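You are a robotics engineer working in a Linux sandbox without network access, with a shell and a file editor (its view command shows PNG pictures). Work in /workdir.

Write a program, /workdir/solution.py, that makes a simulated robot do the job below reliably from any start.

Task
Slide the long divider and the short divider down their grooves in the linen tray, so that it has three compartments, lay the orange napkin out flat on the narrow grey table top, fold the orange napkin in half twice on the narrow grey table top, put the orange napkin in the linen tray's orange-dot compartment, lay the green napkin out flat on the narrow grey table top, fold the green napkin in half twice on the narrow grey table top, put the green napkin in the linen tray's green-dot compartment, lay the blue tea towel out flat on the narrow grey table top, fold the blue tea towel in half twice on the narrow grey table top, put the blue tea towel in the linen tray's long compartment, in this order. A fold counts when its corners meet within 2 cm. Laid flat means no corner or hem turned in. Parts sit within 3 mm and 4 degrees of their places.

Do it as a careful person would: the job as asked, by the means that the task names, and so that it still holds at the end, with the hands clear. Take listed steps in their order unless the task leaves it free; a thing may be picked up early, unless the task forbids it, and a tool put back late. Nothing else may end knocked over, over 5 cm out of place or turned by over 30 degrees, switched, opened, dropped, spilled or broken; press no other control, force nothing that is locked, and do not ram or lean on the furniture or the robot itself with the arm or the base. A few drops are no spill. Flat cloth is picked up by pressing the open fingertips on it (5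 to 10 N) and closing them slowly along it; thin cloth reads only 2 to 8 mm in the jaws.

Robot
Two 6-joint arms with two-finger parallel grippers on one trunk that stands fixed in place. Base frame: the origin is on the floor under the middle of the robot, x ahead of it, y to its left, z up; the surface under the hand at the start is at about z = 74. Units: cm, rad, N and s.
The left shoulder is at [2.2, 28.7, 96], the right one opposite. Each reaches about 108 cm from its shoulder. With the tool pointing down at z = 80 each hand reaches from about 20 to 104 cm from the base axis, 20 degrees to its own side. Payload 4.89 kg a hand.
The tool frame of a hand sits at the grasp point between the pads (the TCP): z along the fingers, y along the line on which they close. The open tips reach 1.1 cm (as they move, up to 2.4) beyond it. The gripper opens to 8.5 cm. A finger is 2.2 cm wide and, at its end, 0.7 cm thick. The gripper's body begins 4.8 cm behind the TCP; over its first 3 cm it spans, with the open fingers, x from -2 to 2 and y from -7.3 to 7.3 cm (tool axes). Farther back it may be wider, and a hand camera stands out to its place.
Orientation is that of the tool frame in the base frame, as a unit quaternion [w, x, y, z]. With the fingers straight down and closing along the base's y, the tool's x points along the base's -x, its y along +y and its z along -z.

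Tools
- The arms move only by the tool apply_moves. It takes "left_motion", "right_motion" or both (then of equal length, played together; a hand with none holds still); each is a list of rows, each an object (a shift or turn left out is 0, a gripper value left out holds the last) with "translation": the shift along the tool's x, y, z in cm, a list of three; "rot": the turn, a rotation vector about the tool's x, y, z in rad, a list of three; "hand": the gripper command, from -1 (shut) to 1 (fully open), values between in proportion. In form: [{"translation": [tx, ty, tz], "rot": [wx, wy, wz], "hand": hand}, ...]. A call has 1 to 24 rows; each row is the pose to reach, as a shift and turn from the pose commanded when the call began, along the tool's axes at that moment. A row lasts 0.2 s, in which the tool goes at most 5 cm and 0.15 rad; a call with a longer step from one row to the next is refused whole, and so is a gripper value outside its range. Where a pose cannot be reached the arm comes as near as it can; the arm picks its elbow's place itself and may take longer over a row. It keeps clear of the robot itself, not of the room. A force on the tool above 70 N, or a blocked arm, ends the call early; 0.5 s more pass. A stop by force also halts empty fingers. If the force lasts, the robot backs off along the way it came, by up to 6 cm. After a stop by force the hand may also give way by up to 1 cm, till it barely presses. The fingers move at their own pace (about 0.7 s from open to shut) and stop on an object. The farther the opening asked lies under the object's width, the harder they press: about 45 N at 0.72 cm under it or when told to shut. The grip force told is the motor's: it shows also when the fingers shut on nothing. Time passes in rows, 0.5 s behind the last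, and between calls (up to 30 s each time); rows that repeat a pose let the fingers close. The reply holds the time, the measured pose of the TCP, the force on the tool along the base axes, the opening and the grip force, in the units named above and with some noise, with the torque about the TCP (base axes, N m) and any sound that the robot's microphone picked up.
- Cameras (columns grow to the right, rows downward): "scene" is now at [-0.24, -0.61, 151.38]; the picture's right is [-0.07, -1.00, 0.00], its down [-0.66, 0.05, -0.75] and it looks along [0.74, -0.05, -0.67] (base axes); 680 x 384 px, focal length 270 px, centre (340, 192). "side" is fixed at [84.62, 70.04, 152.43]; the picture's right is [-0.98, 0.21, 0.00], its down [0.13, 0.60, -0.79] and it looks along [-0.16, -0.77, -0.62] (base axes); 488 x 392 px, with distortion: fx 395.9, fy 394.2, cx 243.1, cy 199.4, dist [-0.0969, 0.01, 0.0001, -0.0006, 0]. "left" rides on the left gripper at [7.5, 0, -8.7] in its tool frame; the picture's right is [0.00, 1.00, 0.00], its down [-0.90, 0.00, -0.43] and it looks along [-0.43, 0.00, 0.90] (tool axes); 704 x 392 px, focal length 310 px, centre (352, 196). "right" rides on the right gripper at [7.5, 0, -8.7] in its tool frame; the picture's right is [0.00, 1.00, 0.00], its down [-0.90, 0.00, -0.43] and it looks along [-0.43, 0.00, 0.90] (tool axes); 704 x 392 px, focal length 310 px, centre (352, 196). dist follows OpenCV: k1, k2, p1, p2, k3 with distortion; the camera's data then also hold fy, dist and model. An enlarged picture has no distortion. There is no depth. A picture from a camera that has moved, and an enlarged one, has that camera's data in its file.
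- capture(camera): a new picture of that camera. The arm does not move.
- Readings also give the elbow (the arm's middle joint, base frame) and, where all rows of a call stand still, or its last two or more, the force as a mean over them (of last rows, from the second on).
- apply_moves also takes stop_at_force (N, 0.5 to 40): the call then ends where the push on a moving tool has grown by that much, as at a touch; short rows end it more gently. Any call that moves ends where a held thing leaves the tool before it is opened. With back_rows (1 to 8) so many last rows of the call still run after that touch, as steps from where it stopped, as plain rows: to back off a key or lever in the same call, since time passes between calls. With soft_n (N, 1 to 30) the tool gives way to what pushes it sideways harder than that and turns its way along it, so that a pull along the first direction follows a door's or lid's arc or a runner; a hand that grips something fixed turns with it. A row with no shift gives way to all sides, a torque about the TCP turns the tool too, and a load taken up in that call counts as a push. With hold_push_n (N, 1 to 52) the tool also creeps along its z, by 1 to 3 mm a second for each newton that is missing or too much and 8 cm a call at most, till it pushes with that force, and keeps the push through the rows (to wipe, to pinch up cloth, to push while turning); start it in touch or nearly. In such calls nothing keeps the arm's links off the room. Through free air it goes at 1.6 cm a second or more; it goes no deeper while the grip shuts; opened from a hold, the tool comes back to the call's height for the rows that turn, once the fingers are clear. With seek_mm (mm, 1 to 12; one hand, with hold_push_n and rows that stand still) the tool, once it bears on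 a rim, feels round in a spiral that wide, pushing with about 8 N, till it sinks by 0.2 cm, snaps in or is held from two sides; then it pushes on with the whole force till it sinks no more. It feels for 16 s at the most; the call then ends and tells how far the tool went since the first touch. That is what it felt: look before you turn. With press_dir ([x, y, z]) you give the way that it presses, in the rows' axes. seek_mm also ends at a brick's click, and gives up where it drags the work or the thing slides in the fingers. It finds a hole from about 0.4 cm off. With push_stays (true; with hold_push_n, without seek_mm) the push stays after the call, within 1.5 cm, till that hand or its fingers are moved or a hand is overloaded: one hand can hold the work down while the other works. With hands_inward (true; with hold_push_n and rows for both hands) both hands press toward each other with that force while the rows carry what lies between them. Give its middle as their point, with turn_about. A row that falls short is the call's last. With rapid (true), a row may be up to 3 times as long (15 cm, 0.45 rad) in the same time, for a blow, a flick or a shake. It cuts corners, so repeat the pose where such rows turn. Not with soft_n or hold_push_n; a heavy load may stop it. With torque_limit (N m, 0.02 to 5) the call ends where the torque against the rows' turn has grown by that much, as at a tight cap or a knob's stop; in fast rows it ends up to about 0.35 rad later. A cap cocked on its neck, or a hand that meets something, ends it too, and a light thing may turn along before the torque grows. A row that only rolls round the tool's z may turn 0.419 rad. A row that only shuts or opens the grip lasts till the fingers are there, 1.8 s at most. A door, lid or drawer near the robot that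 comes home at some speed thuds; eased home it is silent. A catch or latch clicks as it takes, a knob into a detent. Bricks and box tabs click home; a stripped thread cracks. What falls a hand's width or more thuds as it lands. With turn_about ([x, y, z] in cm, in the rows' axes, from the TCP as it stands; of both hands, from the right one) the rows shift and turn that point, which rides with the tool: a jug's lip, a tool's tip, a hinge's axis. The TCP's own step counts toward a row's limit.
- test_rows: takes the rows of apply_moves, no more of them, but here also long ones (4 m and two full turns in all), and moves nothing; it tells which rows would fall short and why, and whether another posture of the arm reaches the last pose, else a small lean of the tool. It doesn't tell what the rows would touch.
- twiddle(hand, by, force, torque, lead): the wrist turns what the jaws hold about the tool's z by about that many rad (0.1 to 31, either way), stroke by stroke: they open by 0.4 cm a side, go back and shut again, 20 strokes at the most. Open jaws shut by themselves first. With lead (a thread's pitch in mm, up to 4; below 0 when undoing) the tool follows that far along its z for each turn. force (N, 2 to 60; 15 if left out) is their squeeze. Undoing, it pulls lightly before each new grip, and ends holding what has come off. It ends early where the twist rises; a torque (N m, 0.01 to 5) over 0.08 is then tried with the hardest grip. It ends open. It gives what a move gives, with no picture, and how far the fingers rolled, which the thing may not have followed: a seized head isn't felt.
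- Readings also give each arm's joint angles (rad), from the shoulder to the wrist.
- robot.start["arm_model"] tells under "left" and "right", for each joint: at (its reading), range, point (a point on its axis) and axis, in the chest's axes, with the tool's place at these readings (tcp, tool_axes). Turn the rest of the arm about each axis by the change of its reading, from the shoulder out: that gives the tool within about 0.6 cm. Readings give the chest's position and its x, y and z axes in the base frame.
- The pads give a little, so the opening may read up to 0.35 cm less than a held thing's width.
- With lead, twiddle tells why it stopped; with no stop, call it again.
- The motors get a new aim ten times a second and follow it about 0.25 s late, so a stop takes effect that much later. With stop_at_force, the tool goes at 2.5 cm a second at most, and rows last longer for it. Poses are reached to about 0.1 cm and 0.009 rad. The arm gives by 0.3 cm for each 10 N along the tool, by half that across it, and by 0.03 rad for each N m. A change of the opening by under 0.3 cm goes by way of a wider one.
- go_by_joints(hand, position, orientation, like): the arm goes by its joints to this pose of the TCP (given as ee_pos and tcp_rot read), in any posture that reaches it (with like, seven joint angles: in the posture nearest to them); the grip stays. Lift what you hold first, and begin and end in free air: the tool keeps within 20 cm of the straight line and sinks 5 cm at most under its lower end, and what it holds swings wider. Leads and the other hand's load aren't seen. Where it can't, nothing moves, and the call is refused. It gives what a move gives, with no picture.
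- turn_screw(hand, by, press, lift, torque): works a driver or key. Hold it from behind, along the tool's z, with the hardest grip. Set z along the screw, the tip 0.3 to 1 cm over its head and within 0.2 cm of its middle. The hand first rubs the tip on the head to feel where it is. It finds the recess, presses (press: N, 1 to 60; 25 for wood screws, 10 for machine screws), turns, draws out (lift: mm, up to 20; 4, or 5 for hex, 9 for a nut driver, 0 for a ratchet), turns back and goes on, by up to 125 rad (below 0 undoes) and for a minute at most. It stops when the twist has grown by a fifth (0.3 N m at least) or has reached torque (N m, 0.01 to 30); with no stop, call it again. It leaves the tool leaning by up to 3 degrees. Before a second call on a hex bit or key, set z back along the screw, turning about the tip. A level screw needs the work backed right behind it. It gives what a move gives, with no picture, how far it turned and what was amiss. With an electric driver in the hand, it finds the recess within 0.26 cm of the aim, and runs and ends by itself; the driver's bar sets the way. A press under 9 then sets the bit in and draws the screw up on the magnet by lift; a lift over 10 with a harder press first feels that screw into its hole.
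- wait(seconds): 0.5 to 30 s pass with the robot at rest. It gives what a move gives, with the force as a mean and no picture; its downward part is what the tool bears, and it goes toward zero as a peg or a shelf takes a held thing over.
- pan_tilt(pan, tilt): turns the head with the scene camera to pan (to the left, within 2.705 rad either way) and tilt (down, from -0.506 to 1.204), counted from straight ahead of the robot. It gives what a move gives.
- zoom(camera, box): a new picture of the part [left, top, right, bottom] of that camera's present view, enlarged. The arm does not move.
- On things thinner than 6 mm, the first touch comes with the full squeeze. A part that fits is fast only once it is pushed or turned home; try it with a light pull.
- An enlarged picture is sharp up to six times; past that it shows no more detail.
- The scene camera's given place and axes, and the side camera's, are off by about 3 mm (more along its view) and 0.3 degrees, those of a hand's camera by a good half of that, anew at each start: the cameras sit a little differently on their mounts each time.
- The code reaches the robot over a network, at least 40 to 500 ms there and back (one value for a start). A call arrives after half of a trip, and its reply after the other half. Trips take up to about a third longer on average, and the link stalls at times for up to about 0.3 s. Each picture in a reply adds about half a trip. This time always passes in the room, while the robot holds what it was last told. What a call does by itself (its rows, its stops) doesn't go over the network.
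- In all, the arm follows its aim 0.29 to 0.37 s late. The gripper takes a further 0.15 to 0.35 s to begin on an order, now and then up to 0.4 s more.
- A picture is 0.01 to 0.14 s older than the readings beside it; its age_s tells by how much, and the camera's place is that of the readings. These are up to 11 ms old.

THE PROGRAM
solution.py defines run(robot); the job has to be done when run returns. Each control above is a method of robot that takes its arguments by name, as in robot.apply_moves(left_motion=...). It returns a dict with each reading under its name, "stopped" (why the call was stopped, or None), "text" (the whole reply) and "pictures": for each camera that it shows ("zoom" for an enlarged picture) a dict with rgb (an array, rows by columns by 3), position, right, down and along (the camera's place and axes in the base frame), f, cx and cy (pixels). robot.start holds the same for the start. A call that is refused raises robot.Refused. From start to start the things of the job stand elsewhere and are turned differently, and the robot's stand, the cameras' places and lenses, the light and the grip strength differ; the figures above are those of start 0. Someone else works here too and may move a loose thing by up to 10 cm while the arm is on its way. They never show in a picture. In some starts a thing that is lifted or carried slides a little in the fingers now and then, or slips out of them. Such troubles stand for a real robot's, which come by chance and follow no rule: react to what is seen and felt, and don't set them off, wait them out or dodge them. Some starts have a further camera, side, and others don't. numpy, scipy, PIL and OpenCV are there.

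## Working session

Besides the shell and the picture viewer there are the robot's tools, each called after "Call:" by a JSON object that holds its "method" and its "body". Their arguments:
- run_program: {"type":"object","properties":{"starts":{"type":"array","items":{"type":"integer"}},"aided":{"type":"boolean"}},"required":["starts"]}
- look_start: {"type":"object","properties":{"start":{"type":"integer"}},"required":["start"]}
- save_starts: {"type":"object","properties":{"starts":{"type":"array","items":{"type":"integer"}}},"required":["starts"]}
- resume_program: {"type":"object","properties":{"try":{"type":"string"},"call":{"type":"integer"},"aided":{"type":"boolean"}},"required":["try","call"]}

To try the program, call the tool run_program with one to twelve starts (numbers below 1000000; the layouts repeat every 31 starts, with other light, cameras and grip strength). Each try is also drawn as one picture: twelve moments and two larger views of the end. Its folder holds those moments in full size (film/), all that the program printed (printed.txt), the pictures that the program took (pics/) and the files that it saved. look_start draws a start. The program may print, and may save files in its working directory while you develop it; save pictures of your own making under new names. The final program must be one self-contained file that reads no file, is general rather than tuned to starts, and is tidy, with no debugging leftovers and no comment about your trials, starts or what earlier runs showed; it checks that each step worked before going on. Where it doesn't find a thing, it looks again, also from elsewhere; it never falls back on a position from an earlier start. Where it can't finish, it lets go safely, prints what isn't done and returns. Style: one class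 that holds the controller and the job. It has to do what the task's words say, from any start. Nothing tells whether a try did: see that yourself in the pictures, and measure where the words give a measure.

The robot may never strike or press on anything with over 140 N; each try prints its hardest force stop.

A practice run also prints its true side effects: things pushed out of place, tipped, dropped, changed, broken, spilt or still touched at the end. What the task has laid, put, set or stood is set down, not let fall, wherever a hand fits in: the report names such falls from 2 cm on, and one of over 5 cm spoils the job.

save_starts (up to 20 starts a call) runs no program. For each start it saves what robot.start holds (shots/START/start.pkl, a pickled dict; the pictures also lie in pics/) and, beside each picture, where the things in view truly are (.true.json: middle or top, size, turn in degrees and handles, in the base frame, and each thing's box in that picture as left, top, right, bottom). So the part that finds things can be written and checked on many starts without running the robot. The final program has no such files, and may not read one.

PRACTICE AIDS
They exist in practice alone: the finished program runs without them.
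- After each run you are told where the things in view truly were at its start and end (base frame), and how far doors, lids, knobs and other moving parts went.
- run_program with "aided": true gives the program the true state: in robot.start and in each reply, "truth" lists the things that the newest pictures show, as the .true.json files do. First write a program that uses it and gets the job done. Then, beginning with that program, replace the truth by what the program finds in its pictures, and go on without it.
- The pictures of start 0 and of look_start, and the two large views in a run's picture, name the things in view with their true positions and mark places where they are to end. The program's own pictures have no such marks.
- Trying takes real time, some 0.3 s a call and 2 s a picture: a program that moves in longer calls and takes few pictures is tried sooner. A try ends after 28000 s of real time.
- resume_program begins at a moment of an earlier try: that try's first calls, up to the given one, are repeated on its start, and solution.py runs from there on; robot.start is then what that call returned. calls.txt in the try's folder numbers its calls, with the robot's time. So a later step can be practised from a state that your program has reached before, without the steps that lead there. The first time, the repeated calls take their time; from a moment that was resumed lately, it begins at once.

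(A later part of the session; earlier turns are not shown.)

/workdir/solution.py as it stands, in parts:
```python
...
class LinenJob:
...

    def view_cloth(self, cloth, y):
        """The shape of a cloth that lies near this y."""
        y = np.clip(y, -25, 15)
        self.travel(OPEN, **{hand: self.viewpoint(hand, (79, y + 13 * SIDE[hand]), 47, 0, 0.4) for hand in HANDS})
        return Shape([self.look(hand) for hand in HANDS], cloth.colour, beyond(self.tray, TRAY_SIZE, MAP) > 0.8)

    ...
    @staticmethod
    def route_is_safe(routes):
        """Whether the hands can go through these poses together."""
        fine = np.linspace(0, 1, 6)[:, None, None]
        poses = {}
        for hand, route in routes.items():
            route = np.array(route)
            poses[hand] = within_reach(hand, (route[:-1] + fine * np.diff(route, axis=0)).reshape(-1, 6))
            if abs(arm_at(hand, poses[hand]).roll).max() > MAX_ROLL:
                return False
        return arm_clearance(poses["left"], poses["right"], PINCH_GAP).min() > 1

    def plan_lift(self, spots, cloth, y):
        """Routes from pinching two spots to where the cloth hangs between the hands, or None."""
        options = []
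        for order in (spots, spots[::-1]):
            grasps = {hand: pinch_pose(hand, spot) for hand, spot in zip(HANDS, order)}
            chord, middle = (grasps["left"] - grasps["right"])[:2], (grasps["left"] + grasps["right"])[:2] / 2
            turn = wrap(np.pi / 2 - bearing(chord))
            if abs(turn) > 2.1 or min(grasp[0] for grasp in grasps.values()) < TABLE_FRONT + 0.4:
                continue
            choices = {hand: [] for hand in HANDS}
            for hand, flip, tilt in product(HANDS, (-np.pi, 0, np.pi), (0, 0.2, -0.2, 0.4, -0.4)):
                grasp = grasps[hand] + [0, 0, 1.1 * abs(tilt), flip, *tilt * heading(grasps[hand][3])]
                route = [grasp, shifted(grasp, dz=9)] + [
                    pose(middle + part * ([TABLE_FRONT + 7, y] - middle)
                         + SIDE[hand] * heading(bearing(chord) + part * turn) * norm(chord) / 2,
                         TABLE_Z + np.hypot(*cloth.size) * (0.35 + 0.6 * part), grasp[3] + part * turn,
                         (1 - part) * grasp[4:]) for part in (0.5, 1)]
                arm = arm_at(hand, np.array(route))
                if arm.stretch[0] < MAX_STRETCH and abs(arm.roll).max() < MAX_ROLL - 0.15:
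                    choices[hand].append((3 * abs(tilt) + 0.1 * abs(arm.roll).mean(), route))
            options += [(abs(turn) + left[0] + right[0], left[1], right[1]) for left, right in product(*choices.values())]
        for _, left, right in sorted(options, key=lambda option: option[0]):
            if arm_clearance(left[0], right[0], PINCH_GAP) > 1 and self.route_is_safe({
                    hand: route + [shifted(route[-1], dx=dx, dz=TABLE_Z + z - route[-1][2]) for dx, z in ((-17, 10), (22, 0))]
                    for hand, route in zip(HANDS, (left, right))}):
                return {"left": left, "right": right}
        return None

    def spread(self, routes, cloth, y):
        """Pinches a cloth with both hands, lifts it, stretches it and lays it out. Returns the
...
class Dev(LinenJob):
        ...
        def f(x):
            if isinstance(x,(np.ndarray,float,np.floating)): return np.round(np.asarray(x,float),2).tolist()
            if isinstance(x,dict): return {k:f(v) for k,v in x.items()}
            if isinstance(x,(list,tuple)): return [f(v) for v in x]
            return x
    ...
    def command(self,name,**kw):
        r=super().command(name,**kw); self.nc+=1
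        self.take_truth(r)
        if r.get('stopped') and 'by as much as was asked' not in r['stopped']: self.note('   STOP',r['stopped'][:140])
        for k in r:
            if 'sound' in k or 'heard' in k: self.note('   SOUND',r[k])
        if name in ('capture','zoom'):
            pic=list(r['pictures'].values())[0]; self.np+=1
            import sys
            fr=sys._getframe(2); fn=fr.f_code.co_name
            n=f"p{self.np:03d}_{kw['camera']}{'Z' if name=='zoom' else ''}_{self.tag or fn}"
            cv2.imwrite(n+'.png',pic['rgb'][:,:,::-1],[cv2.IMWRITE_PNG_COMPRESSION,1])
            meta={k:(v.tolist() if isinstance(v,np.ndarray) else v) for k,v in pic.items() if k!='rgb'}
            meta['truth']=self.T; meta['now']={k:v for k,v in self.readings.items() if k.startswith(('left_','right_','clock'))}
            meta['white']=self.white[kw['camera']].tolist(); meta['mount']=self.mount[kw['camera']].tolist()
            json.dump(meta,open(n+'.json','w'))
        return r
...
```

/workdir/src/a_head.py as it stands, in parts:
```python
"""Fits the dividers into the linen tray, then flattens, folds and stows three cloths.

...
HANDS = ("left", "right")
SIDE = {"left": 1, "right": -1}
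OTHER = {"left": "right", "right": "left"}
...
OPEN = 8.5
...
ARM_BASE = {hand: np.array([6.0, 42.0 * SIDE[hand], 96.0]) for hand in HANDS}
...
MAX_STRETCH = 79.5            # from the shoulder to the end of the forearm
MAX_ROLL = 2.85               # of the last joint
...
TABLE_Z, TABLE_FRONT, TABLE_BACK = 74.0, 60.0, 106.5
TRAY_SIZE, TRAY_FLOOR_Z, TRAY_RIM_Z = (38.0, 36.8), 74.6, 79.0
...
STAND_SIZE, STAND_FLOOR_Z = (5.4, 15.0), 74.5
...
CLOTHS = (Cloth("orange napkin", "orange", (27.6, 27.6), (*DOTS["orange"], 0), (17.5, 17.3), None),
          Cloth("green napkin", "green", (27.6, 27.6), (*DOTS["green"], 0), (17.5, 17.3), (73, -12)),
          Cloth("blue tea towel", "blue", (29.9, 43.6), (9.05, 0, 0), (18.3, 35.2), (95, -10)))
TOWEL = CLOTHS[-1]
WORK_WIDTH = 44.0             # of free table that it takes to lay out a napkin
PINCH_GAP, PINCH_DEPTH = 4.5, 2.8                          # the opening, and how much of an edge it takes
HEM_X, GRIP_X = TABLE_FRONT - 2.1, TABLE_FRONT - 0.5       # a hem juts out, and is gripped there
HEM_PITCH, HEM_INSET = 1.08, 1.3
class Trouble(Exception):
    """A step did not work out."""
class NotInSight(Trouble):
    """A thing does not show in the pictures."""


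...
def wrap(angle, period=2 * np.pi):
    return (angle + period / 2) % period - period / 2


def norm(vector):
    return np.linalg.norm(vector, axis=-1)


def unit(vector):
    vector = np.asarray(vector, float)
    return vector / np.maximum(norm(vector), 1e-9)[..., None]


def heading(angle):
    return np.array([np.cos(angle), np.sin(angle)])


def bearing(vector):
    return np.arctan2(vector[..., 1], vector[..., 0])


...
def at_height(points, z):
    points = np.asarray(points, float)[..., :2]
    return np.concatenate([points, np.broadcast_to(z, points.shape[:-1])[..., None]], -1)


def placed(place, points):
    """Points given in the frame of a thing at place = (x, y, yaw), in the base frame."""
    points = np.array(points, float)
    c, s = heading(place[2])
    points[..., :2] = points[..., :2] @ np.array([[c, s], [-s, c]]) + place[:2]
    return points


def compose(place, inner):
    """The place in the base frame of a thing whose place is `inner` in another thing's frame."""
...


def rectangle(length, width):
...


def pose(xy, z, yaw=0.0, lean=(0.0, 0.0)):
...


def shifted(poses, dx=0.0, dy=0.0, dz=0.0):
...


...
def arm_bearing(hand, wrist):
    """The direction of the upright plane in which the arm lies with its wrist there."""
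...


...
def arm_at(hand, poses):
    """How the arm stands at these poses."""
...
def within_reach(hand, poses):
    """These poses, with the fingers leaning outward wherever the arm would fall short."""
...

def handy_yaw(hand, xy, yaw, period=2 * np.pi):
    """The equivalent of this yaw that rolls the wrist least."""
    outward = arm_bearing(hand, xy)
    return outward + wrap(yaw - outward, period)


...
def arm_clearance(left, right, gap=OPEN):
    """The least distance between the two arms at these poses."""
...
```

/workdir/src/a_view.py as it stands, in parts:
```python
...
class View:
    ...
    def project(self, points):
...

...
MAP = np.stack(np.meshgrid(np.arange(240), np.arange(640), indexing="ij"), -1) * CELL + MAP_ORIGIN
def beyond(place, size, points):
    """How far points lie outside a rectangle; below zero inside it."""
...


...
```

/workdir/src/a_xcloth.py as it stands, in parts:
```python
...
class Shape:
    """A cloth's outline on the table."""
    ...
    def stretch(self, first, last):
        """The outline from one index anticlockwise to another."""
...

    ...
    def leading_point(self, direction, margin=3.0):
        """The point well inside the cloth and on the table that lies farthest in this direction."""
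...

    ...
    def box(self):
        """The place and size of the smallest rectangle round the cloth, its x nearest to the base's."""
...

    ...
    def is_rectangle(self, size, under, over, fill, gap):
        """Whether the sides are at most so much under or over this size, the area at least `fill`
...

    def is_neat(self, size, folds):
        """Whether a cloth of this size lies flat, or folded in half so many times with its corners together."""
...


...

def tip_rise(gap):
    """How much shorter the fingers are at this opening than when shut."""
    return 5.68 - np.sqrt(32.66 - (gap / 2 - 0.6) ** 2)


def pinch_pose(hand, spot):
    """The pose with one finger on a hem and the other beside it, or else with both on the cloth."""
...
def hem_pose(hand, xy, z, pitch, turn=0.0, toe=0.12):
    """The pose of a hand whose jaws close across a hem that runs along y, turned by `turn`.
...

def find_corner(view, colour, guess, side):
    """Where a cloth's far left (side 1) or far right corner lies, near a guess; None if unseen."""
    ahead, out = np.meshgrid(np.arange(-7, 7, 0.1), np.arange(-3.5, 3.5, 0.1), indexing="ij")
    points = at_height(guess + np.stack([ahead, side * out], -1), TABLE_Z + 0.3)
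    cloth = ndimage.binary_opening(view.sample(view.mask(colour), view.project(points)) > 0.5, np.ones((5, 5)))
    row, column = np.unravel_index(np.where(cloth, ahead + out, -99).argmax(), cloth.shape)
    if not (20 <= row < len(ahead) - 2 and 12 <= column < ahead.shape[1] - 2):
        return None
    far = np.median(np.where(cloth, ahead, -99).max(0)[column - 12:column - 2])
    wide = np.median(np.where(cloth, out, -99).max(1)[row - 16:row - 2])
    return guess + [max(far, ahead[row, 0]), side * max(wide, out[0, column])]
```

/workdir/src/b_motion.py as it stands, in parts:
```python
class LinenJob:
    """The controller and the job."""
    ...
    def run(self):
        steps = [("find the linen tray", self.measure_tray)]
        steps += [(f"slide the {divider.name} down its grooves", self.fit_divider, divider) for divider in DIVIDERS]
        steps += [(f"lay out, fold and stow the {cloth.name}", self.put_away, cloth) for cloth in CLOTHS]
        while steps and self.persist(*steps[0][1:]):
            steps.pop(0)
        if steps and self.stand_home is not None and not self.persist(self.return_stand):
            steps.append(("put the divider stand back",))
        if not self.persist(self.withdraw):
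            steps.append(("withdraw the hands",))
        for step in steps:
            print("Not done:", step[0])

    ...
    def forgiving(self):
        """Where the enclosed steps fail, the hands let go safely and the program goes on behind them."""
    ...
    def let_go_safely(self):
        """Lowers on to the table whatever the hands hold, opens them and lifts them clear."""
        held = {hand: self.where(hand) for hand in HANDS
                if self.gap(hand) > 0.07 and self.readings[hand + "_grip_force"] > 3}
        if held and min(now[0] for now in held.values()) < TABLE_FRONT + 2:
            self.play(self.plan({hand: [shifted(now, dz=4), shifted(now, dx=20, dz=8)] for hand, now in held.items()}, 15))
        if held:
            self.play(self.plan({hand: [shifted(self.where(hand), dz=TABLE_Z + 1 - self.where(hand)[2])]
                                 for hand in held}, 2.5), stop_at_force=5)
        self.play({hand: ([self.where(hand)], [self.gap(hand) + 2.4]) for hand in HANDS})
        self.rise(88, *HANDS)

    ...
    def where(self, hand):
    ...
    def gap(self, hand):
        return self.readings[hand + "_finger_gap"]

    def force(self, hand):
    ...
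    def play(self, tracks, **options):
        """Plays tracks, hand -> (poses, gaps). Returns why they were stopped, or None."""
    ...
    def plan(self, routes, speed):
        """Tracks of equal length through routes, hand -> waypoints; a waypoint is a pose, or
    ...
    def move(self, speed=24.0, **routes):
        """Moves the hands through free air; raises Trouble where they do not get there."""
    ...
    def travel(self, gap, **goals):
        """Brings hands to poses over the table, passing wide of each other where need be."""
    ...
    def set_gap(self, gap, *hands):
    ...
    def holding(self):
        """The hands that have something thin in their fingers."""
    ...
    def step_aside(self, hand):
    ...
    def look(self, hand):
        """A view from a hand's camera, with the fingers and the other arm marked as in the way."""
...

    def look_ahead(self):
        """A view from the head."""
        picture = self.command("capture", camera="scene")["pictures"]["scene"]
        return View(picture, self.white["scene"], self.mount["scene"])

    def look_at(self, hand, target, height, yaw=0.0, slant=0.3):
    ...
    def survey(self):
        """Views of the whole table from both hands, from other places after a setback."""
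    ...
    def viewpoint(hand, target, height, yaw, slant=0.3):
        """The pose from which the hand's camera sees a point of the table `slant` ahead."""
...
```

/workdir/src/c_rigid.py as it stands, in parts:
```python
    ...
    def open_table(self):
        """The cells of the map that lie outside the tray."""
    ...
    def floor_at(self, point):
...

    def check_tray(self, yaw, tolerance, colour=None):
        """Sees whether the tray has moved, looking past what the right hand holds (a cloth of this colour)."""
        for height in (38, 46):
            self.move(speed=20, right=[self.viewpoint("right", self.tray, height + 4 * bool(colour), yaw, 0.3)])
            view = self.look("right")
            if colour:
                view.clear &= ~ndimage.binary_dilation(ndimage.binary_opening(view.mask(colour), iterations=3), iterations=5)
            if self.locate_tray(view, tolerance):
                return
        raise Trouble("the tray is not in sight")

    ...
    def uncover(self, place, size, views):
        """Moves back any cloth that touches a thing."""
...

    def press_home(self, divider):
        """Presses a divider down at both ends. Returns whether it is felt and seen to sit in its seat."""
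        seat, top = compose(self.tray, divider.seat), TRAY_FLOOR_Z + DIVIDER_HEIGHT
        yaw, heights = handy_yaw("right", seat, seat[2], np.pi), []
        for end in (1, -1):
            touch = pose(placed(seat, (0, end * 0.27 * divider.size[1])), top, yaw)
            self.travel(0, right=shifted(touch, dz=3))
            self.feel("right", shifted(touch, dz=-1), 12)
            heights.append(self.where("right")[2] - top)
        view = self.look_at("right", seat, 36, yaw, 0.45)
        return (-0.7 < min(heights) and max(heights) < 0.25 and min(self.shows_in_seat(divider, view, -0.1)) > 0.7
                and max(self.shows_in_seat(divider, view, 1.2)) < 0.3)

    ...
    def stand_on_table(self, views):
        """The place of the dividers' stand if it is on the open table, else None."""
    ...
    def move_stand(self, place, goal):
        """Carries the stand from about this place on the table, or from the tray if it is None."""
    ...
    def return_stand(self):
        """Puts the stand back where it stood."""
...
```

```bash
cd /workdir; cat > src/d_cloth.py <<'E'

    # ------------------------------------------------------------ handling cloth

    def view_cloth(self, cloth, y):
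        """The shape of a cloth that lies near this y."""
        y = np.clip(y, -25, 15)
        self.travel(OPEN, **{hand: self.viewpoint(hand, (79, y + 13 * SIDE[hand]), 47, 0, 0.4) for hand in HANDS})
        return Shape([self.look(hand) for hand in HANDS], cloth.colour, self.open_table())

    def pinch(self, grasps):
        """Presses the open fingers down at these poses and closes them along the cloth."""
        low = {hand: shifted(grasp, dz=0.8 - tip_rise(PINCH_GAP)) for hand, grasp in grasps.items()}
        self.travel(PINCH_GAP, **{hand: shifted(near, dz=2.5) for hand, near in low.items()})
        self.play(self.plan({hand: [near] for hand, near in low.items()}, 10))
        if self.play({hand: ([near] * 6, [PINCH_GAP] * 5 + [0]) for hand, near in low.items()}, hold_push_n=7):
            self.set_gap(0, *grasps)

    def slide(self, spots, places, z=TABLE_Z + 0.8):
        """Presses shut finger tips on spots of a flat thing, given in its frame, and takes it through places."""
        places = np.array(places)
        steps = np.diff(places, axis=0)
        run = np.concatenate([[0], np.cumsum(norm(steps[:, :2]) + 14 * abs(steps[:, 2]) + 0.01)])
        marks = np.linspace(0, run[-1], int(run[-1] / 1.1) + 3)
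        path = np.stack([np.interp(marks, run, column) for column in places.T], -1)
        turns = path[:, 2] - path[[0, -1], 2].mean()
        for lean in (0, 0.25, 0.35):
            routes = {hand: within_reach(hand, [
                pose(placed(place, spot), z, turn - 0.4 * SIDE[hand], (0, -lean * SIDE[hand]))
                for place, turn in zip(path, turns)]) for hand, spot in spots.items()}
            if len(routes) == 1 or arm_clearance(routes["left"], routes["right"], 0).min() > 2:
                break
        self.travel(0, **{hand: route[0] for hand, route in routes.items()})
        for piece in np.array_split(np.arange(1, len(path)), len(path) // 21 + 1):
            rows = [piece[0] - 1] * 3 + list(piece)
            stopped = self.play({hand: (shifted(route[rows], dz=self.where(hand)[2] - z), [None] * len(rows))
                                 for hand, route in routes.items()}, hold_push_n=7)
            if stopped:
                raise Trouble(stopped)

    def move_heap(self, hand, shape, goal):
        """Picks up a cloth by its middle and puts it down in a heap."""
        middle = shape.leading_point((1, 0), 99)
        grasp = within_reach(hand, pose(middle, self.floor_at(middle), arm_bearing(hand, middle)))
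        put = pose(goal, TABLE_Z + 3, arm_bearing(hand, np.array(goal)))
        self.travel(6, **{hand: shifted(grasp, dz=3)})
        self.feel(hand, shifted(grasp, dz=-1), 5)
        self.grip(hand)
        self.move(**{hand: [shifted(grasp, dz=28), shifted(put, dz=25), put]})
        self.set_gap(6, hand)

    def bring_forward(self, cloth, corners, y):
        """Slides a cloth till the edge between its second and third corners juts out over the
        table's front. Returns its corners then: far left, near left, near right, far right."""
        sides = norm(corners[[0, 3]] - corners[1:3])
        for _ in range(3):
            near = corners[1:3]
            width, length = norm(near[0] - near[1]), sides.mean()
            if width > 20:
                centre, turn = 5.0, bearing(near[0] - near[1]) - np.pi / 2
                spots = {hand: (0, SIDE[hand] * (width / 2 - 2.2)) for hand in HANDS}
            else:
                turn = bearing((corners[[0, 3]] - near).sum(0))
                if length > 25:
                    centre, reach = length / 2, 0.33 * length
                    fore = "left" if turn < -0.7 or (turn < 0.7 and y < 0) else "right"
                    spots = {fore: (-reach, 0), OTHER[fore]: (reach, 0)}
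                else:
                    centre, spots = 5.0, {"right": (0, 0)}
                    self.step_aside("left")
            places = [np.append(near.mean(0) + centre * heading(turn), wrap(turn)), (HEM_X + centre, y, 0)]
            if abs(wrap(turn)) > 0.7:
                places.insert(1, (max(HEM_X + 0.6 + np.hypot(width, length) / 2, places[1][0]), y, 0))
            self.slide(spots, places)
            corners = self.view_cloth(cloth, y).corners(0.0)
            drooping = np.clip(sides - norm(corners[[0, 3]] - corners[1:3]), 0, 1.2)
            corners[1:3, 0] -= drooping * (corners[1:3, 0] < TABLE_FRONT - 0.3)
            if np.all(abs(corners[1:3, 0] - HEM_X + 0.3) < 1.0):
                return corners
        raise Trouble(f"the {cloth.name} does not come to the table's edge")

    def grip_edge(self, ys, thickness, toe=0.12):
        """Scoops up what juts out over the table's front at these ys. Returns the hands' poses."""
        def scoop(hand, x, z, gap):
            normal = heading(HEM_PITCH)
            x, z = np.array([x, z]) + normal * gap / 2 + normal[::-1] * [1, -1] * tip_rise(gap)
            return hem_pose(hand, (x, ys[hand]), z, HEM_PITCH, toe=toe)

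        wide, low = 7.0, TABLE_Z - 2.8
        gaps, heights = np.linspace(wide, 0, 11), np.linspace(low, TABLE_Z + 0.3 + thickness / 2, 11)
        self.travel(wide, **{hand: scoop(hand, HEM_X - 1.6, low, wide) for hand in ys})
        self.move(speed=12, **{hand: [scoop(hand, GRIP_X, low, wide)] for hand in ys})
        self.play({hand: ([scoop(hand, GRIP_X, z, gap) for z, gap in zip(heights, gaps)], list(gaps)) for hand in ys})
        self.grip(*ys)
        if set(ys) - set(self.holding()):
            self.move(speed=8, **{hand: [(scoop(hand, GRIP_X, TABLE_Z, wide), wide)] for hand in ys})
            self.move(speed=12, **{hand: [scoop(hand, HEM_X - 1.6, TABLE_Z - 1, wide)] for hand in ys})
            raise Trouble("the edge is not in the fingers")
        return {hand: self.where(hand) for hand in ys}

    def grip_hem(self, corners, thickness):
        """Grips both ends of the edge that juts out over the table's front. Returns the hands' poses."""
        return self.grip_edge({hand: corner[1] - HEM_INSET * SIDE[hand] for hand, corner in zip(HANDS, corners[1:3])},
                              thickness)

    def let_go(self, depth, thickness):
        """Lets go of a hem with both hands, and smooths down the ends that stood in the jaws."""
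        routes = {}
        for hand in HANDS:
            held = self.where(hand)
            onward = heading(held[3] + np.pi / 2)
            onward *= np.sign(onward @ [1, 0.8 * SIDE[hand]]) * min(depth + 1.9, max(TABLE_BACK - 5 - held[0], 0))
            over = shifted(held, *onward, TABLE_Z + thickness + 0.7 - held[2])
            routes[hand] = [over, shifted(over, dz=-0.75), shifted(over, dz=2)]
        self.set_gap(3, *HANDS)
        self.play(self.plan(routes, 5))

    # ------------------------------------------------------------ laying out flat

    def spread(self, routes, cloth, y):
        """Pinches a cloth with both hands, lifts it, stretches it and lays it out. Returns the
        direction in which it was drawn."""
        self.pinch({hand: route[0] for hand, route in routes.items()})
        if len(self.holding()) == 2:
            self.play(self.plan({hand: route[1:2] for hand, route in routes.items()}, 15))
        if len(self.holding()) < 2:
            self.play(self.plan({hand: [shifted(route[0], dz=1)] for hand, route in routes.items()}, 15))
            self.set_gap(PINCH_GAP, *HANDS)
            raise Trouble(f"the {cloth.name} is not in both hands")
        self.play(self.plan({hand: route[2:] for hand, route in routes.items()}, 24))
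        if len(self.holding()) == 2:
            room = max(np.hypot(*cloth.size) - (self.where("left") - self.where("right"))[1], 0.2) / 2
            self.play(self.plan({hand: [shifted(routes[hand][-1], dy=SIDE[hand] * room)] for hand in HANDS}, 2.2),
                      stop_at_force=2.5)
        return self.lay(cloth, y)

    def hanging_length(self, cloth):
        hands = [self.where(hand) for hand in self.holding()]
        return hanging_length(self.look_ahead(), cloth.colour, hands) or min(cloth.size)

    def lay(self, cloth, y, length=None):
        """Draws a cloth that hangs between the hands over the table's front edge till it lies on
        the table, and lets go. Returns the direction in which it was drawn."""
        if len(self.holding()) < 2:
            return self.trail(cloth, y)
        hung = {hand: self.where(hand) for hand in HANDS}
        slack, margin = (0.0, 3.0) if length else (0.5, 3.6)
        half = (hung["left"][1] - hung["right"][1] - slack) / 2
        length = length or self.hanging_length(cloth)
        reach = min(farthest_x(hand, y + SIDE[hand] * half, 98) for hand in HANDS)
        end = min(TABLE_FRONT + margin + length, TABLE_BACK - 6, reach)
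        path = [(TABLE_FRONT - 9, hung["left"][2] - TABLE_Z - 2), (TABLE_FRONT - 9, max(length - 10, 8)),
                (TABLE_FRONT + 0.4 * length, 0.25 * length), (end - 4, 3.2), (end, 1.5)]
        if self.play(self.plan({hand: [pose((x, y + SIDE[hand] * half), TABLE_Z + z, start[3], start[4:])
                                       for x, z in path] for hand, start in hung.items()}, 20)):
            return self.trail(cloth, y)
        self.let_go(2.3, 0.15)
        return 0.0

    def trail(self, cloth, y):
        """Lays down a cloth that hangs from one hand, drawing it out across the table. Returns the direction."""
        if not self.holding():
            raise Trouble(f"the {cloth.name} is not in the fingers")
        hand = self.holding()[0]
        other, now, way, top = OTHER[hand], self.where(hand), SIDE[hand] * 1.05, 0.95 * np.hypot(*cloth.size)
        yaw = handy_yaw(hand, (TABLE_FRONT, y), 0)
        self.set_gap(PINCH_GAP, other)
        self.play(self.plan({hand: [shifted(now, dx=max(TABLE_FRONT + 7 - now[0], 0), dz=max(TABLE_Z + top - now[2], 0))],
                             other: [shifted(self.where(other), dy=10 * SIDE[other], dz=10)]}, 24))
        self.step_aside(other)
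        self.move(**{hand: [pose((TABLE_FRONT + 8, y), TABLE_Z + top, yaw)]})
        if not self.holding():
            raise Trouble(f"the {cloth.name} has left the fingers")
        length = self.hanging_length(cloth)
        start = np.array([TABLE_FRONT + 8, y - 0.47 * length * np.sin(way)])
        path = [(-2, top), (-2, min(length + 2, top)), (length / 2, 0.45 * length), (length - 2, 3.2), (length + 2, 1.5)]
        self.move(speed=20, **{hand: [pose(start + run * heading(way), TABLE_Z + z, yaw) for run, z in path]})
        self.set_gap(5, hand)
        return way

    def relay(self, cloth, corners, y):
        """Lays a cloth out anew by the hem that faces the robot. Returns the direction."""
        grasps = self.grip_hem(self.bring_forward(cloth, corners, y), 0.1)
        path = [(GRIP_X + 0.5, 3, 0.8), (TABLE_FRONT + 7, 14, 0), (TABLE_FRONT + 7, 0.95 * np.hypot(*cloth.size), 0)]
        self.play(self.plan({hand: [hem_pose(hand, (x, grasp[1] - 0.1 * SIDE[hand]), TABLE_Z + z, pitch)
                                    for x, z, pitch in path] for hand, grasp in grasps.items()}, 20))
        return self.lay(cloth, y, min(cloth.size) - GRIP_X + HEM_X)

    def lift_by(self, cloth, point, y):
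        """Lifts a cloth with one hand and lays it out. Returns the direction."""
        hand = "left" if point[1] > y else "right"
        self.step_aside(OTHER[hand])
        self.pinch({hand: within_reach(hand, pose(point, TABLE_Z, arm_bearing(hand, point)))})
        return self.trail(cloth, y)

    def lift_anew(self, cloth, shape, way, y, firmly):
        """Lifts a cloth that was last drawn out in this way by the best hold in reach, and lays it
        out. To hold it firmly, both fingers of a hand go on the cloth. Returns the direction."""
        holds, corners, size = shape.holds(cloth.size, way), shape.corners(), shape.box()[1]
        if shape.area > 0.8 * np.prod(cloth.size) and size[0] > size[1] + 6:
            holds = [hold for hold in holds if abs(unit(hold.spots[0].xy - hold.spots[1].xy)[0]) > 0.9]
        elif (shape.area > 0.86 * np.prod(cloth.size) and not firmly and shape.gaps(corners[1:3]).max() < 1.15
              and norm(corners[1] - corners[2]) > max(cloth.size) - 1.5):
            return self.relay(cloth, corners, y)
        for hold in holds:
            if hold.inward is not None and abs(wrap(hold.inward)) < 0.7 and not firmly:
                return self.relay(cloth, shape.corners(hold.inward), y)
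            routes = lifting_routes([spot._replace(on_hem=spot.on_hem and not firmly) for spot in hold.spots], cloth, y)
            if routes:
                return self.spread(routes, cloth, y)
        return self.lift_by(cloth, shape.leading_point((1, 0), 99), y)

    def draw_in(self, shape):
        """Slides a cloth that hangs over the table's front on to the table."""
        hand = "left" if shape.centre[1] > -5 else "right"
        shift = min(TABLE_FRONT + 7 - shape.outline[:, 0].min(), TABLE_BACK - 2 - shape.outline[:, 0].max())
        start = shape.leading_point((1, 0))
        self.step_aside(OTHER[hand])
        self.slide({hand: (0, 0)}, [(*start, 0), (start[0] + shift, start[1], 0)])

    def flatten(self, cloth, at, y):
        """Lifts a cloth that lies near y = `at` and lays it out at y, again and again till it lies
        flat with a long hem toward the robot. Returns its shape."""
        way, missed, drawn_in, areas = None, False, False, []
        for _ in range(30):
            shape = self.view_cloth(cloth, at)
            at, size, (front, back) = shape.centre[1], shape.box()[1], np.percentile(shape.outline[:, 0], (0, 100))
            if shape.is_neat(cloth.size, 0) and size[1] > max(cloth.size) - 2 and front > TABLE_FRONT:
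                return shape
            drawn_in = not drawn_in and front < TABLE_FRONT - 0.2 and back < TABLE_BACK - 6
            if drawn_in:
                self.draw_in(shape)
                continue
            if not missed:
                areas.append(shape.area / np.prod(cloth.size))
            patience = 2 if max(areas) < 0.66 else 4 if max(areas) < 0.9 else 8
            stalled = len(areas) > patience + 1 and max(areas[-patience:]) < 1.05 * max(areas[:-patience])
            folded = areas[-1] < 0.56 and shape.area > 0.9 * np.prod(size)
            firmly = missed or (len(areas) > 3 and len(areas) % 2 == 0 and 0.85 < min(areas[-3:]) and np.ptp(areas[-3:]) < 0.03)
            missed = True
            with self.forgiving():
                if stalled or folded:
                    rays = shape.outline - shape.centre
                    tip = rays[(norm(rays) - 0.5 * rays @ heading(way or 0.0) * (-1 if folded else 1)).argmax()]
                    way, areas = self.lift_by(cloth, shape.leading_point(tip, 2.0), y), []
                else:
                    way = self.lift_anew(cloth, shape, way, y, firmly)
                missed, at = False, y
        raise Trouble(f"the {cloth.name} does not come flat")

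    # ------------------------------------------------------------ folding

    def fold(self, cloth, corners, y):
        """Folds a cloth in half at this y: a flat one along its length, a folded one across."""
        width, length = norm(corners[1] - corners[2]), norm(corners[[0, 3]] - corners[1:3]).mean()
        if width > length + 6 and length < 20:
            corners, width, length = np.roll(corners, 1 if y < 0 else -1, 0), length, width
        thickness = 0.1 if width > 20 else 0.25
        corners = self.bring_forward(cloth, corners, y)
        near, far, grasps = corners[1:3], corners[[0, 3]], self.grip_hem(corners, thickness)
        tips = np.array([grasps[hand][:2] for hand in HANDS])
        depths, span = np.maximum(tips[:, 0] - near[:, 0], 1.2), tips[0, 1] - tips[1, 1]
        top = length / 2 - depths.mean()

        def toward(far, short, z):
            """Both hands' poses `short` cm before where the held corners would lie on the far ones."""
            turn = np.clip(bearing(far[0] - far[1]) - np.pi / 2, -0.15, 0.15)
            return {hand: hem_pose(hand, placed([*far.mean(0), turn], (-depth - short, SIDE[hand] * span / 2)),
                                   TABLE_Z + z, 0.0, turn) for hand, depth in zip(HANDS, depths)}

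        def aim(far):
            """The far corners as the hands' cameras see them now."""
            seen = [find_corner(self.look(hand), cloth.colour, corner, SIDE[hand]) for hand, corner in zip(HANDS, far)]
            return far if any(corner is None for corner in seen) else np.array(seen)

        # a far edge that is out of reach is first pulled nearer
        reach = min(farthest_x(hand, tip[1], 90) for hand, tip in zip(HANDS, tips))
        pull = np.clip(far[:, 0].max() + 1 - reach, 0, far[:, 0].min() - length / 2 - TABLE_FRONT - 3)
        if pull < 1.5:
            path = [(0.4, 2.4, 0.85), (0.36 * top, 0.45 * top, 0.4)]
        else:
            path = [(-0.15 * pull, 1 + 0.15 * pull, 0.95), (-0.8 * pull, 1.5 + 0.52 * pull, 0.7),
                    (0.15 * top - 0.5 * pull, 0.65 * top, 0.3)]
            far = far - [pull, 0]
        self.move(speed=14, **{hand: [hem_pose(hand, tip + [run, 0], TABLE_Z + z, pitch) for run, z, pitch in path]
                               + [toward(far, top - 0.5, top - 0.8)[hand]] for hand, tip in zip(HANDS, tips)})
        far = aim(far)
        self.move(speed=14, **{hand: [toward(far, 0.7 * top, 0.7 * top + 0.3)[hand], toward(far, 3.5, 4.3)[hand]]
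                               for hand in HANDS})
        far = aim(far)
        self.move(speed=8, **{hand: [goal] for hand, goal in toward(far, 0.6, 1.3 + 2 * thickness).items()})
        if len(self.holding()) < 2:
            raise Trouble(f"a corner of the {cloth.name} has left the fingers")
        self.let_go(depths.mean(), 2 * thickness + 0.1)

    # ------------------------------------------------------------ stowing

    def stowing_route(self, cloth, length, toe):
        """The right hand's poses from where a folded cloth hangs over its compartment to where it lies in it."""
        turn = wrap(self.tray[2] + np.pi / 2 + 0.7, np.pi) - 0.7 if cloth is TOWEL else wrap(self.tray[2], np.pi / 2)
        place = np.append(placed(self.tray, cloth.compartment[:2]), turn)
        held = length - GRIP_X + HEM_X
        last = length / 2 - held + 1.5 - 3.0 * (cloth is TOWEL)
        path = [(held - 2.6, held + 8), (held - 2.6, held + 2.5), (held - 1.2, held + 1.2),
                (held / 2, held / 2 + 1.8), (2.2, 3.8), (0, 1.7)]
        return np.array([hem_pose("right", placed(place, (last + run, 0)), TRAY_FLOOR_Z + z, 0.15, turn, toe)
                         for run, z in path])

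    def stow(self, cloth, corners, y):
        """Carries a twice folded cloth to its compartment and lays it in."""
        length = norm(corners[[0, 3]] - corners[1:3]).mean()
        middle = self.bring_forward(cloth, corners, y)[1:3, 1].mean()
        self.step_aside("left")
        for toe in (0, 0.1, 0.2, 0.3):
            route = self.stowing_route(cloth, length, toe)
            if abs(route[0, 3] - np.pi / 2) < 0.9 or arm_at("right", route[3:]).stretch.max() < MAX_STRETCH:
                break
        self.grip_edge({"right": middle}, 0.6, toe)
        path = [(0.3, 2.4, 0.9), (0.6 * length, 0.8 * length, 0.2), (0.7 * length, length + 7, 0.15)]
        self.move(speed=14, right=[hem_pose("right", (GRIP_X + run, middle), TABLE_Z + z, pitch, toe=toe)
                                   for run, z, pitch in path])
        self.check_tray(route[0, 3], 0.6, cloth.colour)
        route = self.stowing_route(cloth, length, toe)
        self.move(speed=14, right=[route[0]])
        self.move(speed=8, right=list(route[1:]))
        self.set_gap(2.4, "right")
        self.move(speed=10, right=[shifted(self.where("right"), dz=7)])

    def is_stowed(self, cloth):
        """Whether a cloth lies in its compartment, twice folded."""
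        place = compose(self.tray, cloth.compartment)
        for turn in (0, np.pi / 2):
            view = self.look_at("right", place, 36, handy_yaw("right", place, place[2] + turn, np.pi), 0.17)
            with suppress(NotInSight):
                shape = Shape([view], cloth.colour, beyond(place, cloth.room, MAP) < 4, TRAY_FLOOR_Z + 0.8)
                if (beyond(place, cloth.room, shape.outline).max() < 1.0
                        and shape.is_rectangle(np.divide(cloth.size, 2), 2.0, 1.5, 0.8, 2.0)):
                    return True
        return False

    # ------------------------------------------------------------ a cloth from start to end

    def make_room(self, cloth):
        """Gets a cloth on to the open table, and the stand and the later cloths out of its way.
        Returns the cloth's y and the ys between which the table is free."""
        for _ in range(8):
            views = self.survey()
            right = placed(self.tray, rectangle(*TRAY_SIZE))[:, 1].max()
            stand = self.stand_on_table(views)
            if self.stand_home is None and stand is None:
                raise NotInSight("the stand is not in sight")
            self.stand_home = stand if self.stand_home is None else self.stand_home
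            try:
                shape = Shape(views, cloth.colour, self.open_table())
            except NotInSight:
                self.step_aside("left")
                view = self.look_at("right", self.tray, 44, arm_bearing("right", self.tray), 0.35)
                self.move_heap("right", Shape([view], cloth.colour, ~self.open_table(), TRAY_FLOOR_Z + 1), (88, right + 20))
                continue
            if stand is not None:
                self.uncover(stand, STAND_SIZE, views)
                self.move_stand(stand, compose(self.tray, TOWEL.compartment))
                continue
            left = self.table_left
            for later in CLOTHS[CLOTHS.index(cloth) + 1:][::-1]:
                heap, parking = Shape(views, later.colour, self.open_table()), np.add(later.parking, (0, self.table_left))
                left = min(left, heap.outline[:, 1].min())
                if heap.outline[:, 1].min() < right + WORK_WIDTH and norm(heap.centre - parking) > 9:
                    self.move_heap("left", heap, parking)
                    break
            else:
                return shape.centre[1], right, left
        raise Trouble("the table does not come clear")

    def while_neat(self, step, cloth, folds, at, y):
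        """Does a step at y with a cloth that is to lie near y = `at`, folded so many times; anew if it
        fails and leaves the cloth as neat as it was."""
        for _ in range(3):
            shape = self.view_cloth(cloth, at)
            if not shape.is_neat(cloth.size, folds):
                raise Trouble(f"the {cloth.name} does not lie neatly")
            with self.forgiving():
                return step(cloth, shape.corners(), y)
            at = (at + y) / 2
        raise Trouble(f"the {cloth.name} cannot be taken up")

    def put_away(self, cloth):
        """Lays a cloth out flat, folds it twice and stows it."""
        at, right, left = self.make_room(cloth)
        first = (right + left) / 2
        second = max(left - 25, self.stand_home[1] + 19) if cloth is TOWEL else min(left - 18, 0)
        self.command("pan_tilt", pan=float(np.arctan2(first, TABLE_FRONT + 8)), tilt=0.72)
        self.flatten(cloth, at, first)
        self.while_neat(self.fold, cloth, 0, first, first)
        self.while_neat(self.fold, cloth, 1, first, second)
        if cloth is TOWEL and self.view_cloth(cloth, second).is_neat(cloth.size, 2):
            self.return_stand()
        self.while_neat(self.stow, cloth, 2, second, second)
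        if not self.is_stowed(cloth):
            raise Trouble(f"the {cloth.name} does not lie folded in its compartment")


def run(robot):
    LinenJob(robot).run()
E
python3 - <<'E'
s=open('/workdir/src/a_xcloth.py').read()
a=s.index('def tip_rise'); b=s.index('def find_corner')
poses=s[a:b]; s=s[:a]+s[b:]
s=s.rstrip('\n')+'''


# ---------------------------------------------------------------- poses for cloth

'''+poses+'''def route_is_safe(routes):
    """Whether the hands can go through these poses together."""
    fine, poses = np.linspace(0, 1, 6)[:, None, None], {}
    for hand, route in routes.items():
        route = np.array(route)
        poses[hand] = within_reach(hand, (route[:-1] + fine * np.diff(route, axis=0)).reshape(-1, 6))
        if abs(arm_at(hand, poses[hand]).roll).max() > MAX_ROLL:
            return False
    return arm_clearance(poses["left"], poses["right"], PINCH_GAP).min() > 1


def lifting_routes(spots, cloth, y):
    """Both hands' routes from pinching two spots to where the cloth hangs between them at y, or None."""
    options = []
    for order in (spots, spots[::-1]):
        grasps = {hand: pinch_pose(hand, spot) for hand, spot in zip(HANDS, order)}
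        chord, middle = (grasps["left"] - grasps["right"])[:2], (grasps["left"] + grasps["right"])[:2] / 2
        turn = wrap(np.pi / 2 - bearing(chord))
        if abs(turn) > 2.1 or min(grasp[0] for grasp in grasps.values()) < TABLE_FRONT + 0.4:
            continue
        choices = {hand: [] for hand in HANDS}
        for hand, flip, tilt in product(HANDS, (-np.pi, 0, np.pi), (0, 0.2, -0.2, 0.4, -0.4)):
            grasp = grasps[hand] + [0, 0, 1.1 * abs(tilt), flip, *tilt * heading(grasps[hand][3])]
            route = [grasp, shifted(grasp, dz=9)] + [
                pose(middle + part * ([TABLE_FRONT + 7, y] - middle)
                     + SIDE[hand] * heading(bearing(chord) + part * turn) * norm(chord) / 2,
                     TABLE_Z + np.hypot(*cloth.size) * (0.35 + 0.6 * part), grasp[3] + part * turn,
                     (1 - part) * grasp[4:]) for part in (0.5, 1)]
            arm = arm_at(hand, np.array(route))
            if arm.stretch[0] < MAX_STRETCH and abs(arm.roll).max() < MAX_ROLL - 0.15:
                choices[hand].append((3 * abs(tilt) + 0.1 * abs(arm.roll).mean(), route))
        options += [(abs(turn) + left[0] + right[0], left[1], right[1]) for left, right in product(*choices.values())]
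    for _, left, right in sorted(options, key=lambda option: option[0]):
        if arm_clearance(left[0], right[0], PINCH_GAP) > 1 and route_is_safe({
                hand: route + [shifted(route[-1], dx=dx, dz=TABLE_Z + z - route[-1][2]) for dx, z in ((-17, 10), (22, 0))]
                for hand, route in zip(HANDS, (left, right))}):
            return {"left": left, "right": right}
    return None


'''
open('/workdir/src/a_xcloth.py','w').write(s)
s=open('/workdir/src/a_head.py').read()
s=s.replace('''def handy_yaw(''','''def farthest_x(hand, y, radius):
    """The x at this y that lies so far from the arm's base."""
    return ARM_BASE[hand][0] + np.sqrt(max(radius ** 2 - (y - ARM_BASE[hand][1]) ** 2, 0))


def handy_yaw(''')
open('/workdir/src/a_head.py','w').write(s)
s=open('/workdir/src/b_motion.py').read()
open('/workdir/src/b_motion.py','w').write(s.lstrip('\n'))
E
cat > src/z_dev.py <<'E'

import time, json, traceback, sys
STARTS={(81.7,-57.0):0,(83.5,-62.6):1,(82.7,-57.8):2,(82.7,-62.4):3,(81.3,-57.6):4,(82.3,-64.7):5,(84.8,-63.9):6,(81.9,-59.8):7,(81.3,-58.1):8,(82.6,-56.0):9,(83.2,-55.7):10,(83.8,-66.3):11,(84.5,-72.0):12,(82.3,-59.2):13,(83.1,-60.2):14,(82.8,-67.0):15,(82.5,-59.1):16,(81.8,-58.0):17,(84.6,-55.6):18,(85.8,-57.3):19,(81.7,-56.9):20,(83.2,-60.3):21,(82.8,-65.2):22,(82.8,-58.3):23,(80.9,-72.8):24,(84.0,-57.9):25,(83.2,-59.5):26,(85.8,-59.2):27,(82.6,-56.3):28,(83.0,-63.5):29,(82.9,-55.8):30}
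class OutOfTime(Exception): pass
def fmt(x):
    if isinstance(x,(Cloth,Divider)): return x.name.split()[0]
    if isinstance(x,Shape): return 'shape'
    if isinstance(x,View): return 'v'
    if isinstance(x,(bool,np.bool_)): return str(bool(x))
    if isinstance(x,(np.ndarray,float,np.floating)): return str(np.round(np.asarray(x,float),2).tolist()).replace(' ','')
    if isinstance(x,dict): return '{'+' '.join(f'{k}:{fmt(v)}' for k,v in x.items())+'}'
    if isinstance(x,(list,tuple)): return '('+' '.join(fmt(v) for v in x)+')'
    if callable(x): return x.__name__
    return str(x)
def top_image(view,y0,half=32,res=0.125):
    X,Y=np.meshgrid(np.arange(108,54,-res),np.arange(y0+half,y0-half,-res),indexing='ij')
    P=view.project(np.stack([X,Y,np.full_like(X,74.3)],-1)).astype(np.float32)
    return np.clip(cv2.remap(view.rgb,P[...,0],P[...,1],cv2.INTER_CUBIC)[:,:,::-1]*255,0,255).astype(np.uint8)
Job=LinenJob
class Dev(Job):
    limit=1e9; zooms=True
    def __init__(self,robot):
        global DEV; DEV=self
        self.T={}; self.t0=time.time(); self.f=open('log.txt','w'); self.np=0; self.nc=0; self.tag=''; self.last_drawn=None
        self.readings=robot.start; self.layout=None
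        self.take_truth(robot.start)
        if 'linen tray' in self.T:
            c=self.T['linen tray']['centre']
            self.layout=STARTS[min(STARTS,key=lambda k:np.hypot(k[0]-c[0],k[1]-c[1]))]
        super().__init__(robot)
    def take_truth(self,r):
        for t in r.get('truth',[]): self.T[t['name']]=t
    def note(self,*a):
        print(f"{self.readings.get('clock',0):.0f} {time.time()-self.t0:.0f} c{self.nc} p{self.np}",*[fmt(x) for x in a],file=self.f,flush=True)
    def command(self,name,**kw):
        if time.time()-self.t0>self.limit: raise OutOfTime()
        r=super().command(name,**kw); self.nc+=1
        self.take_truth(r)
        if r.get('stopped') and 'by as much as was asked' not in r['stopped']: self.note('STOP',r['stopped'][:90])
        for k in r:
            if 'sound' in k or 'heard' in k: self.note('SOUND',r[k])
        if name in ('capture','zoom'):
            pic=list(r['pictures'].values())[0]; self.np+=1
            st=[f.name for f in traceback.extract_stack() if f.name not in ('command','look','look_at','look_ahead','traced','view_cloth','zoom_at') and f.name[0]!='<']
            n=f"p{self.np:03d}_{kw['camera']}{'Z' if name=='zoom' else ''}_{self.tag or st[-1]}"
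            cv2.imwrite(n+'.png',pic['rgb'][:,:,::-1],[cv2.IMWRITE_PNG_COMPRESSION,1])
            meta={k:(v.tolist() if isinstance(v,np.ndarray) else v) for k,v in pic.items() if k!='rgb'}
            meta['truth']=self.T; meta['now']={k:v for k,v in self.readings.items() if k.startswith(('left_','right_','clock'))}
            meta['white']=self.white[kw['camera']].tolist(); meta['mount']=self.mount[kw['camera']].tolist()
            meta['tray']=None if self.tray is None else self.tray.tolist()
            json.dump(meta,open(n+'.json','w'))
        return r
    def show(self,tag,*hs):
        n=self.readings
        self.note(tag,*[x for h in hs for x in (h[0],self.where(h),'F',self.force(h).round(0),'gap',n[h+'_finger_gap'],'gf',round(n[h+'_grip_force']))])
    def zoom_at(self,view,camera,point,half):
        u,v=view.project(point); h,w=view.hue.shape
        hh=min(max(view.focal*half/norm(np.asarray(point)-view.position),h/12),h/2-1); hw=hh*w/h
        u=np.clip(u,hw,w-hw); v=np.clip(v,hh,h-hh)
        self.command('zoom',camera=camera,box=[int(x) for x in (u-hw,v-hh,u+hw,v+hh)])
    def true(self,name):
        t=self.T.get(name)
        return None if t is None else np.array(t['corners']) if 'corners' in t else np.array([*t['centre'],np.radians(t.get('yaw',0))])
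    def let_go_safely(self):
        self.note('SETBACK',sys.exc_info()[1],[f.name for f in traceback.extract_tb(sys.exc_info()[2]) if f.name!='traced'][2:])
        super().let_go_safely()
    def view_cloth(self,cloth,y):
        s=super().view_cloth(cloth,y); c=s.corners(); who=sys._getframe(1).f_code.co_name
        self.note('SEE',who,round(s.area/np.prod(cloth.size),2),'sides',norm(c-np.roll(c,1,0)).round(1),'gaps',s.gaps(c).round(1),'at',s.box()[0],'nearx',c[1:3,0].round(1))
        y0=s.centre[1]; im=np.ascontiguousarray(top_image(s.views[0],y0)); px=lambda p:(int((y0+32-p[1])*8),int((108-p[0])*8))
        self.last_drawn=(im,px,f'top{self.np:03d}_{who}.png'); cv2.imwrite(self.last_drawn[2],im)
        if who=='while_neat' and self.zooms:
            self.zoom_at(s.views[1],'right',at_height(s.centre,74.5),max(s.box()[1][0],s.box()[1][1]*0.56)*0.56)
        return s
    def pinch(self,grasps):
        if self.last_drawn:
            im,px,n=self.last_drawn; self.last_drawn=None
            for g in grasps.values():
                d=heading(g[3]+np.pi/2)*2.25; cv2.line(im,px(g[:2]+d),px(g[:2]-d),(0,255,255),3)
            cv2.imwrite(n,im)
        super().pinch(grasps); self.note('pinch',[self.gap(h) for h in grasps])
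    def grip(self,*hs):
        super().grip(*hs); self.show('grip',*hs)
    def slide(self,spots,places,*a):
        super().slide(spots,places,*a)
        self.note('slid',[norm(self.where(h)[:2]-placed(np.array(places[-1],float),s)) for h,s in spots.items()],[self.where(h)[2] for h in spots],np.array(places[0],float),np.array(places[-1],float))
    def feel(self,hand,goal,force,*a):
        r=super().feel(hand,goal,force,*a)
        if sys._getframe(1).f_code.co_name=='press_home': self.note('height',self.where(hand)[2]-79.4,r)
        return r
    def locate_tray(self,view,tol):
        old=self.tray; r=super().locate_tray(view,tol)
        if old is not None and (not r or old is not self.tray): self.note('TRAY CHANGED',r,self.tray-old)
        return r
    def is_stowed(self,cloth):
        r=super().is_stowed(cloth)
        if self.zooms: self.zoom_at(self.look('right'),'right',at_height(placed(self.tray,cloth.compartment[:2]),75),max(cloth.size)*0.33)
        t=self.true(cloth.name); p=compose(self.tray,cloth.compartment)
        self.note('STOWED',r,None if t is None else placed([0,0,-p[2]],t-[*p[:2],0]).round(1)); return r
def trace(name,before):
    inner=getattr(Dev,name)
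    def traced(self,*a,**k):
        if before: self.note('>',name,*[x for x in a if not isinstance(x,(View,Shape,dict,list)) and np.size(fmt(x))and len(fmt(x))<40])
        r=inner(self,*a,**k)
        if not before: self.note('<',name,r)
        return r
    traced.__name__=name
    setattr(Dev,name,traced)
for n in 'fit_divider stand_up put_away move_heap carry fold stow relay spread lift_by trail draw_in return_stand'.split(): trace(n,True)
for n in 'spot_divider find_divider probe_grooves press_home stand_on_table stand_in_tray make_room'.split(): trace(n,False)
_fit=fit_box
def fit_box(views,place,size,*a,**k):
    r=_fit(views,place,size,*a,**k)
    if size==TRAY_SIZE and 'DEV' in globals() and any(f.name in('check_tray','measure_tray') for f in traceback.extract_stack()): DEV.note('fit',r[0]-place,r[2])
    return r
_fc=find_corner
def find_corner(view,colour,guess,side):
    r=_fc(view,colour,guess,side); DEV.note('aim',None if r is None else (r-guess).round(1)); return r
_rect=Shape.is_rectangle
def _rect2(s,size,*a):
    r=_rect(s,size,*a)
    if sys._getframe(1).f_code.co_name=='is_stowed':
        c=s.corners(); DEV.note('intray',r,round(s.area/np.prod(size),2),norm(c-np.roll(c,1,0)).round(1),s.gaps(c).round(1))
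    return r
Shape.is_rectangle=_rect2
E
cat > src/full.py <<'E'
def run(robot):
    b=Dev(robot); b.limit=7000
    try: b.run()
    except Exception: b.note(traceback.format_exc())
    b.note('END')
E
cat > build.sh <<'E'
#!/bin/bash
cd /workdir; cat src/a_head.py src/a_view.py src/a_xcloth.py src/b_motion.py src/c_rigid.py src/d_cloth.py > solution.py
[ -n "$1" ] && cat src/z_dev.py src/$1.py >> solution.py
python3 -c "import ast;ast.parse(open('solution.py').read())"
E
./build.sh; wc -l solution.py; awk 'length>120' solution.py | wc -l; python3 -m pyflakes solution.py 2>&1 | head; ./build.sh full
```

```text
1638 solution.py
10
python3.13: No module named pyflakes
```

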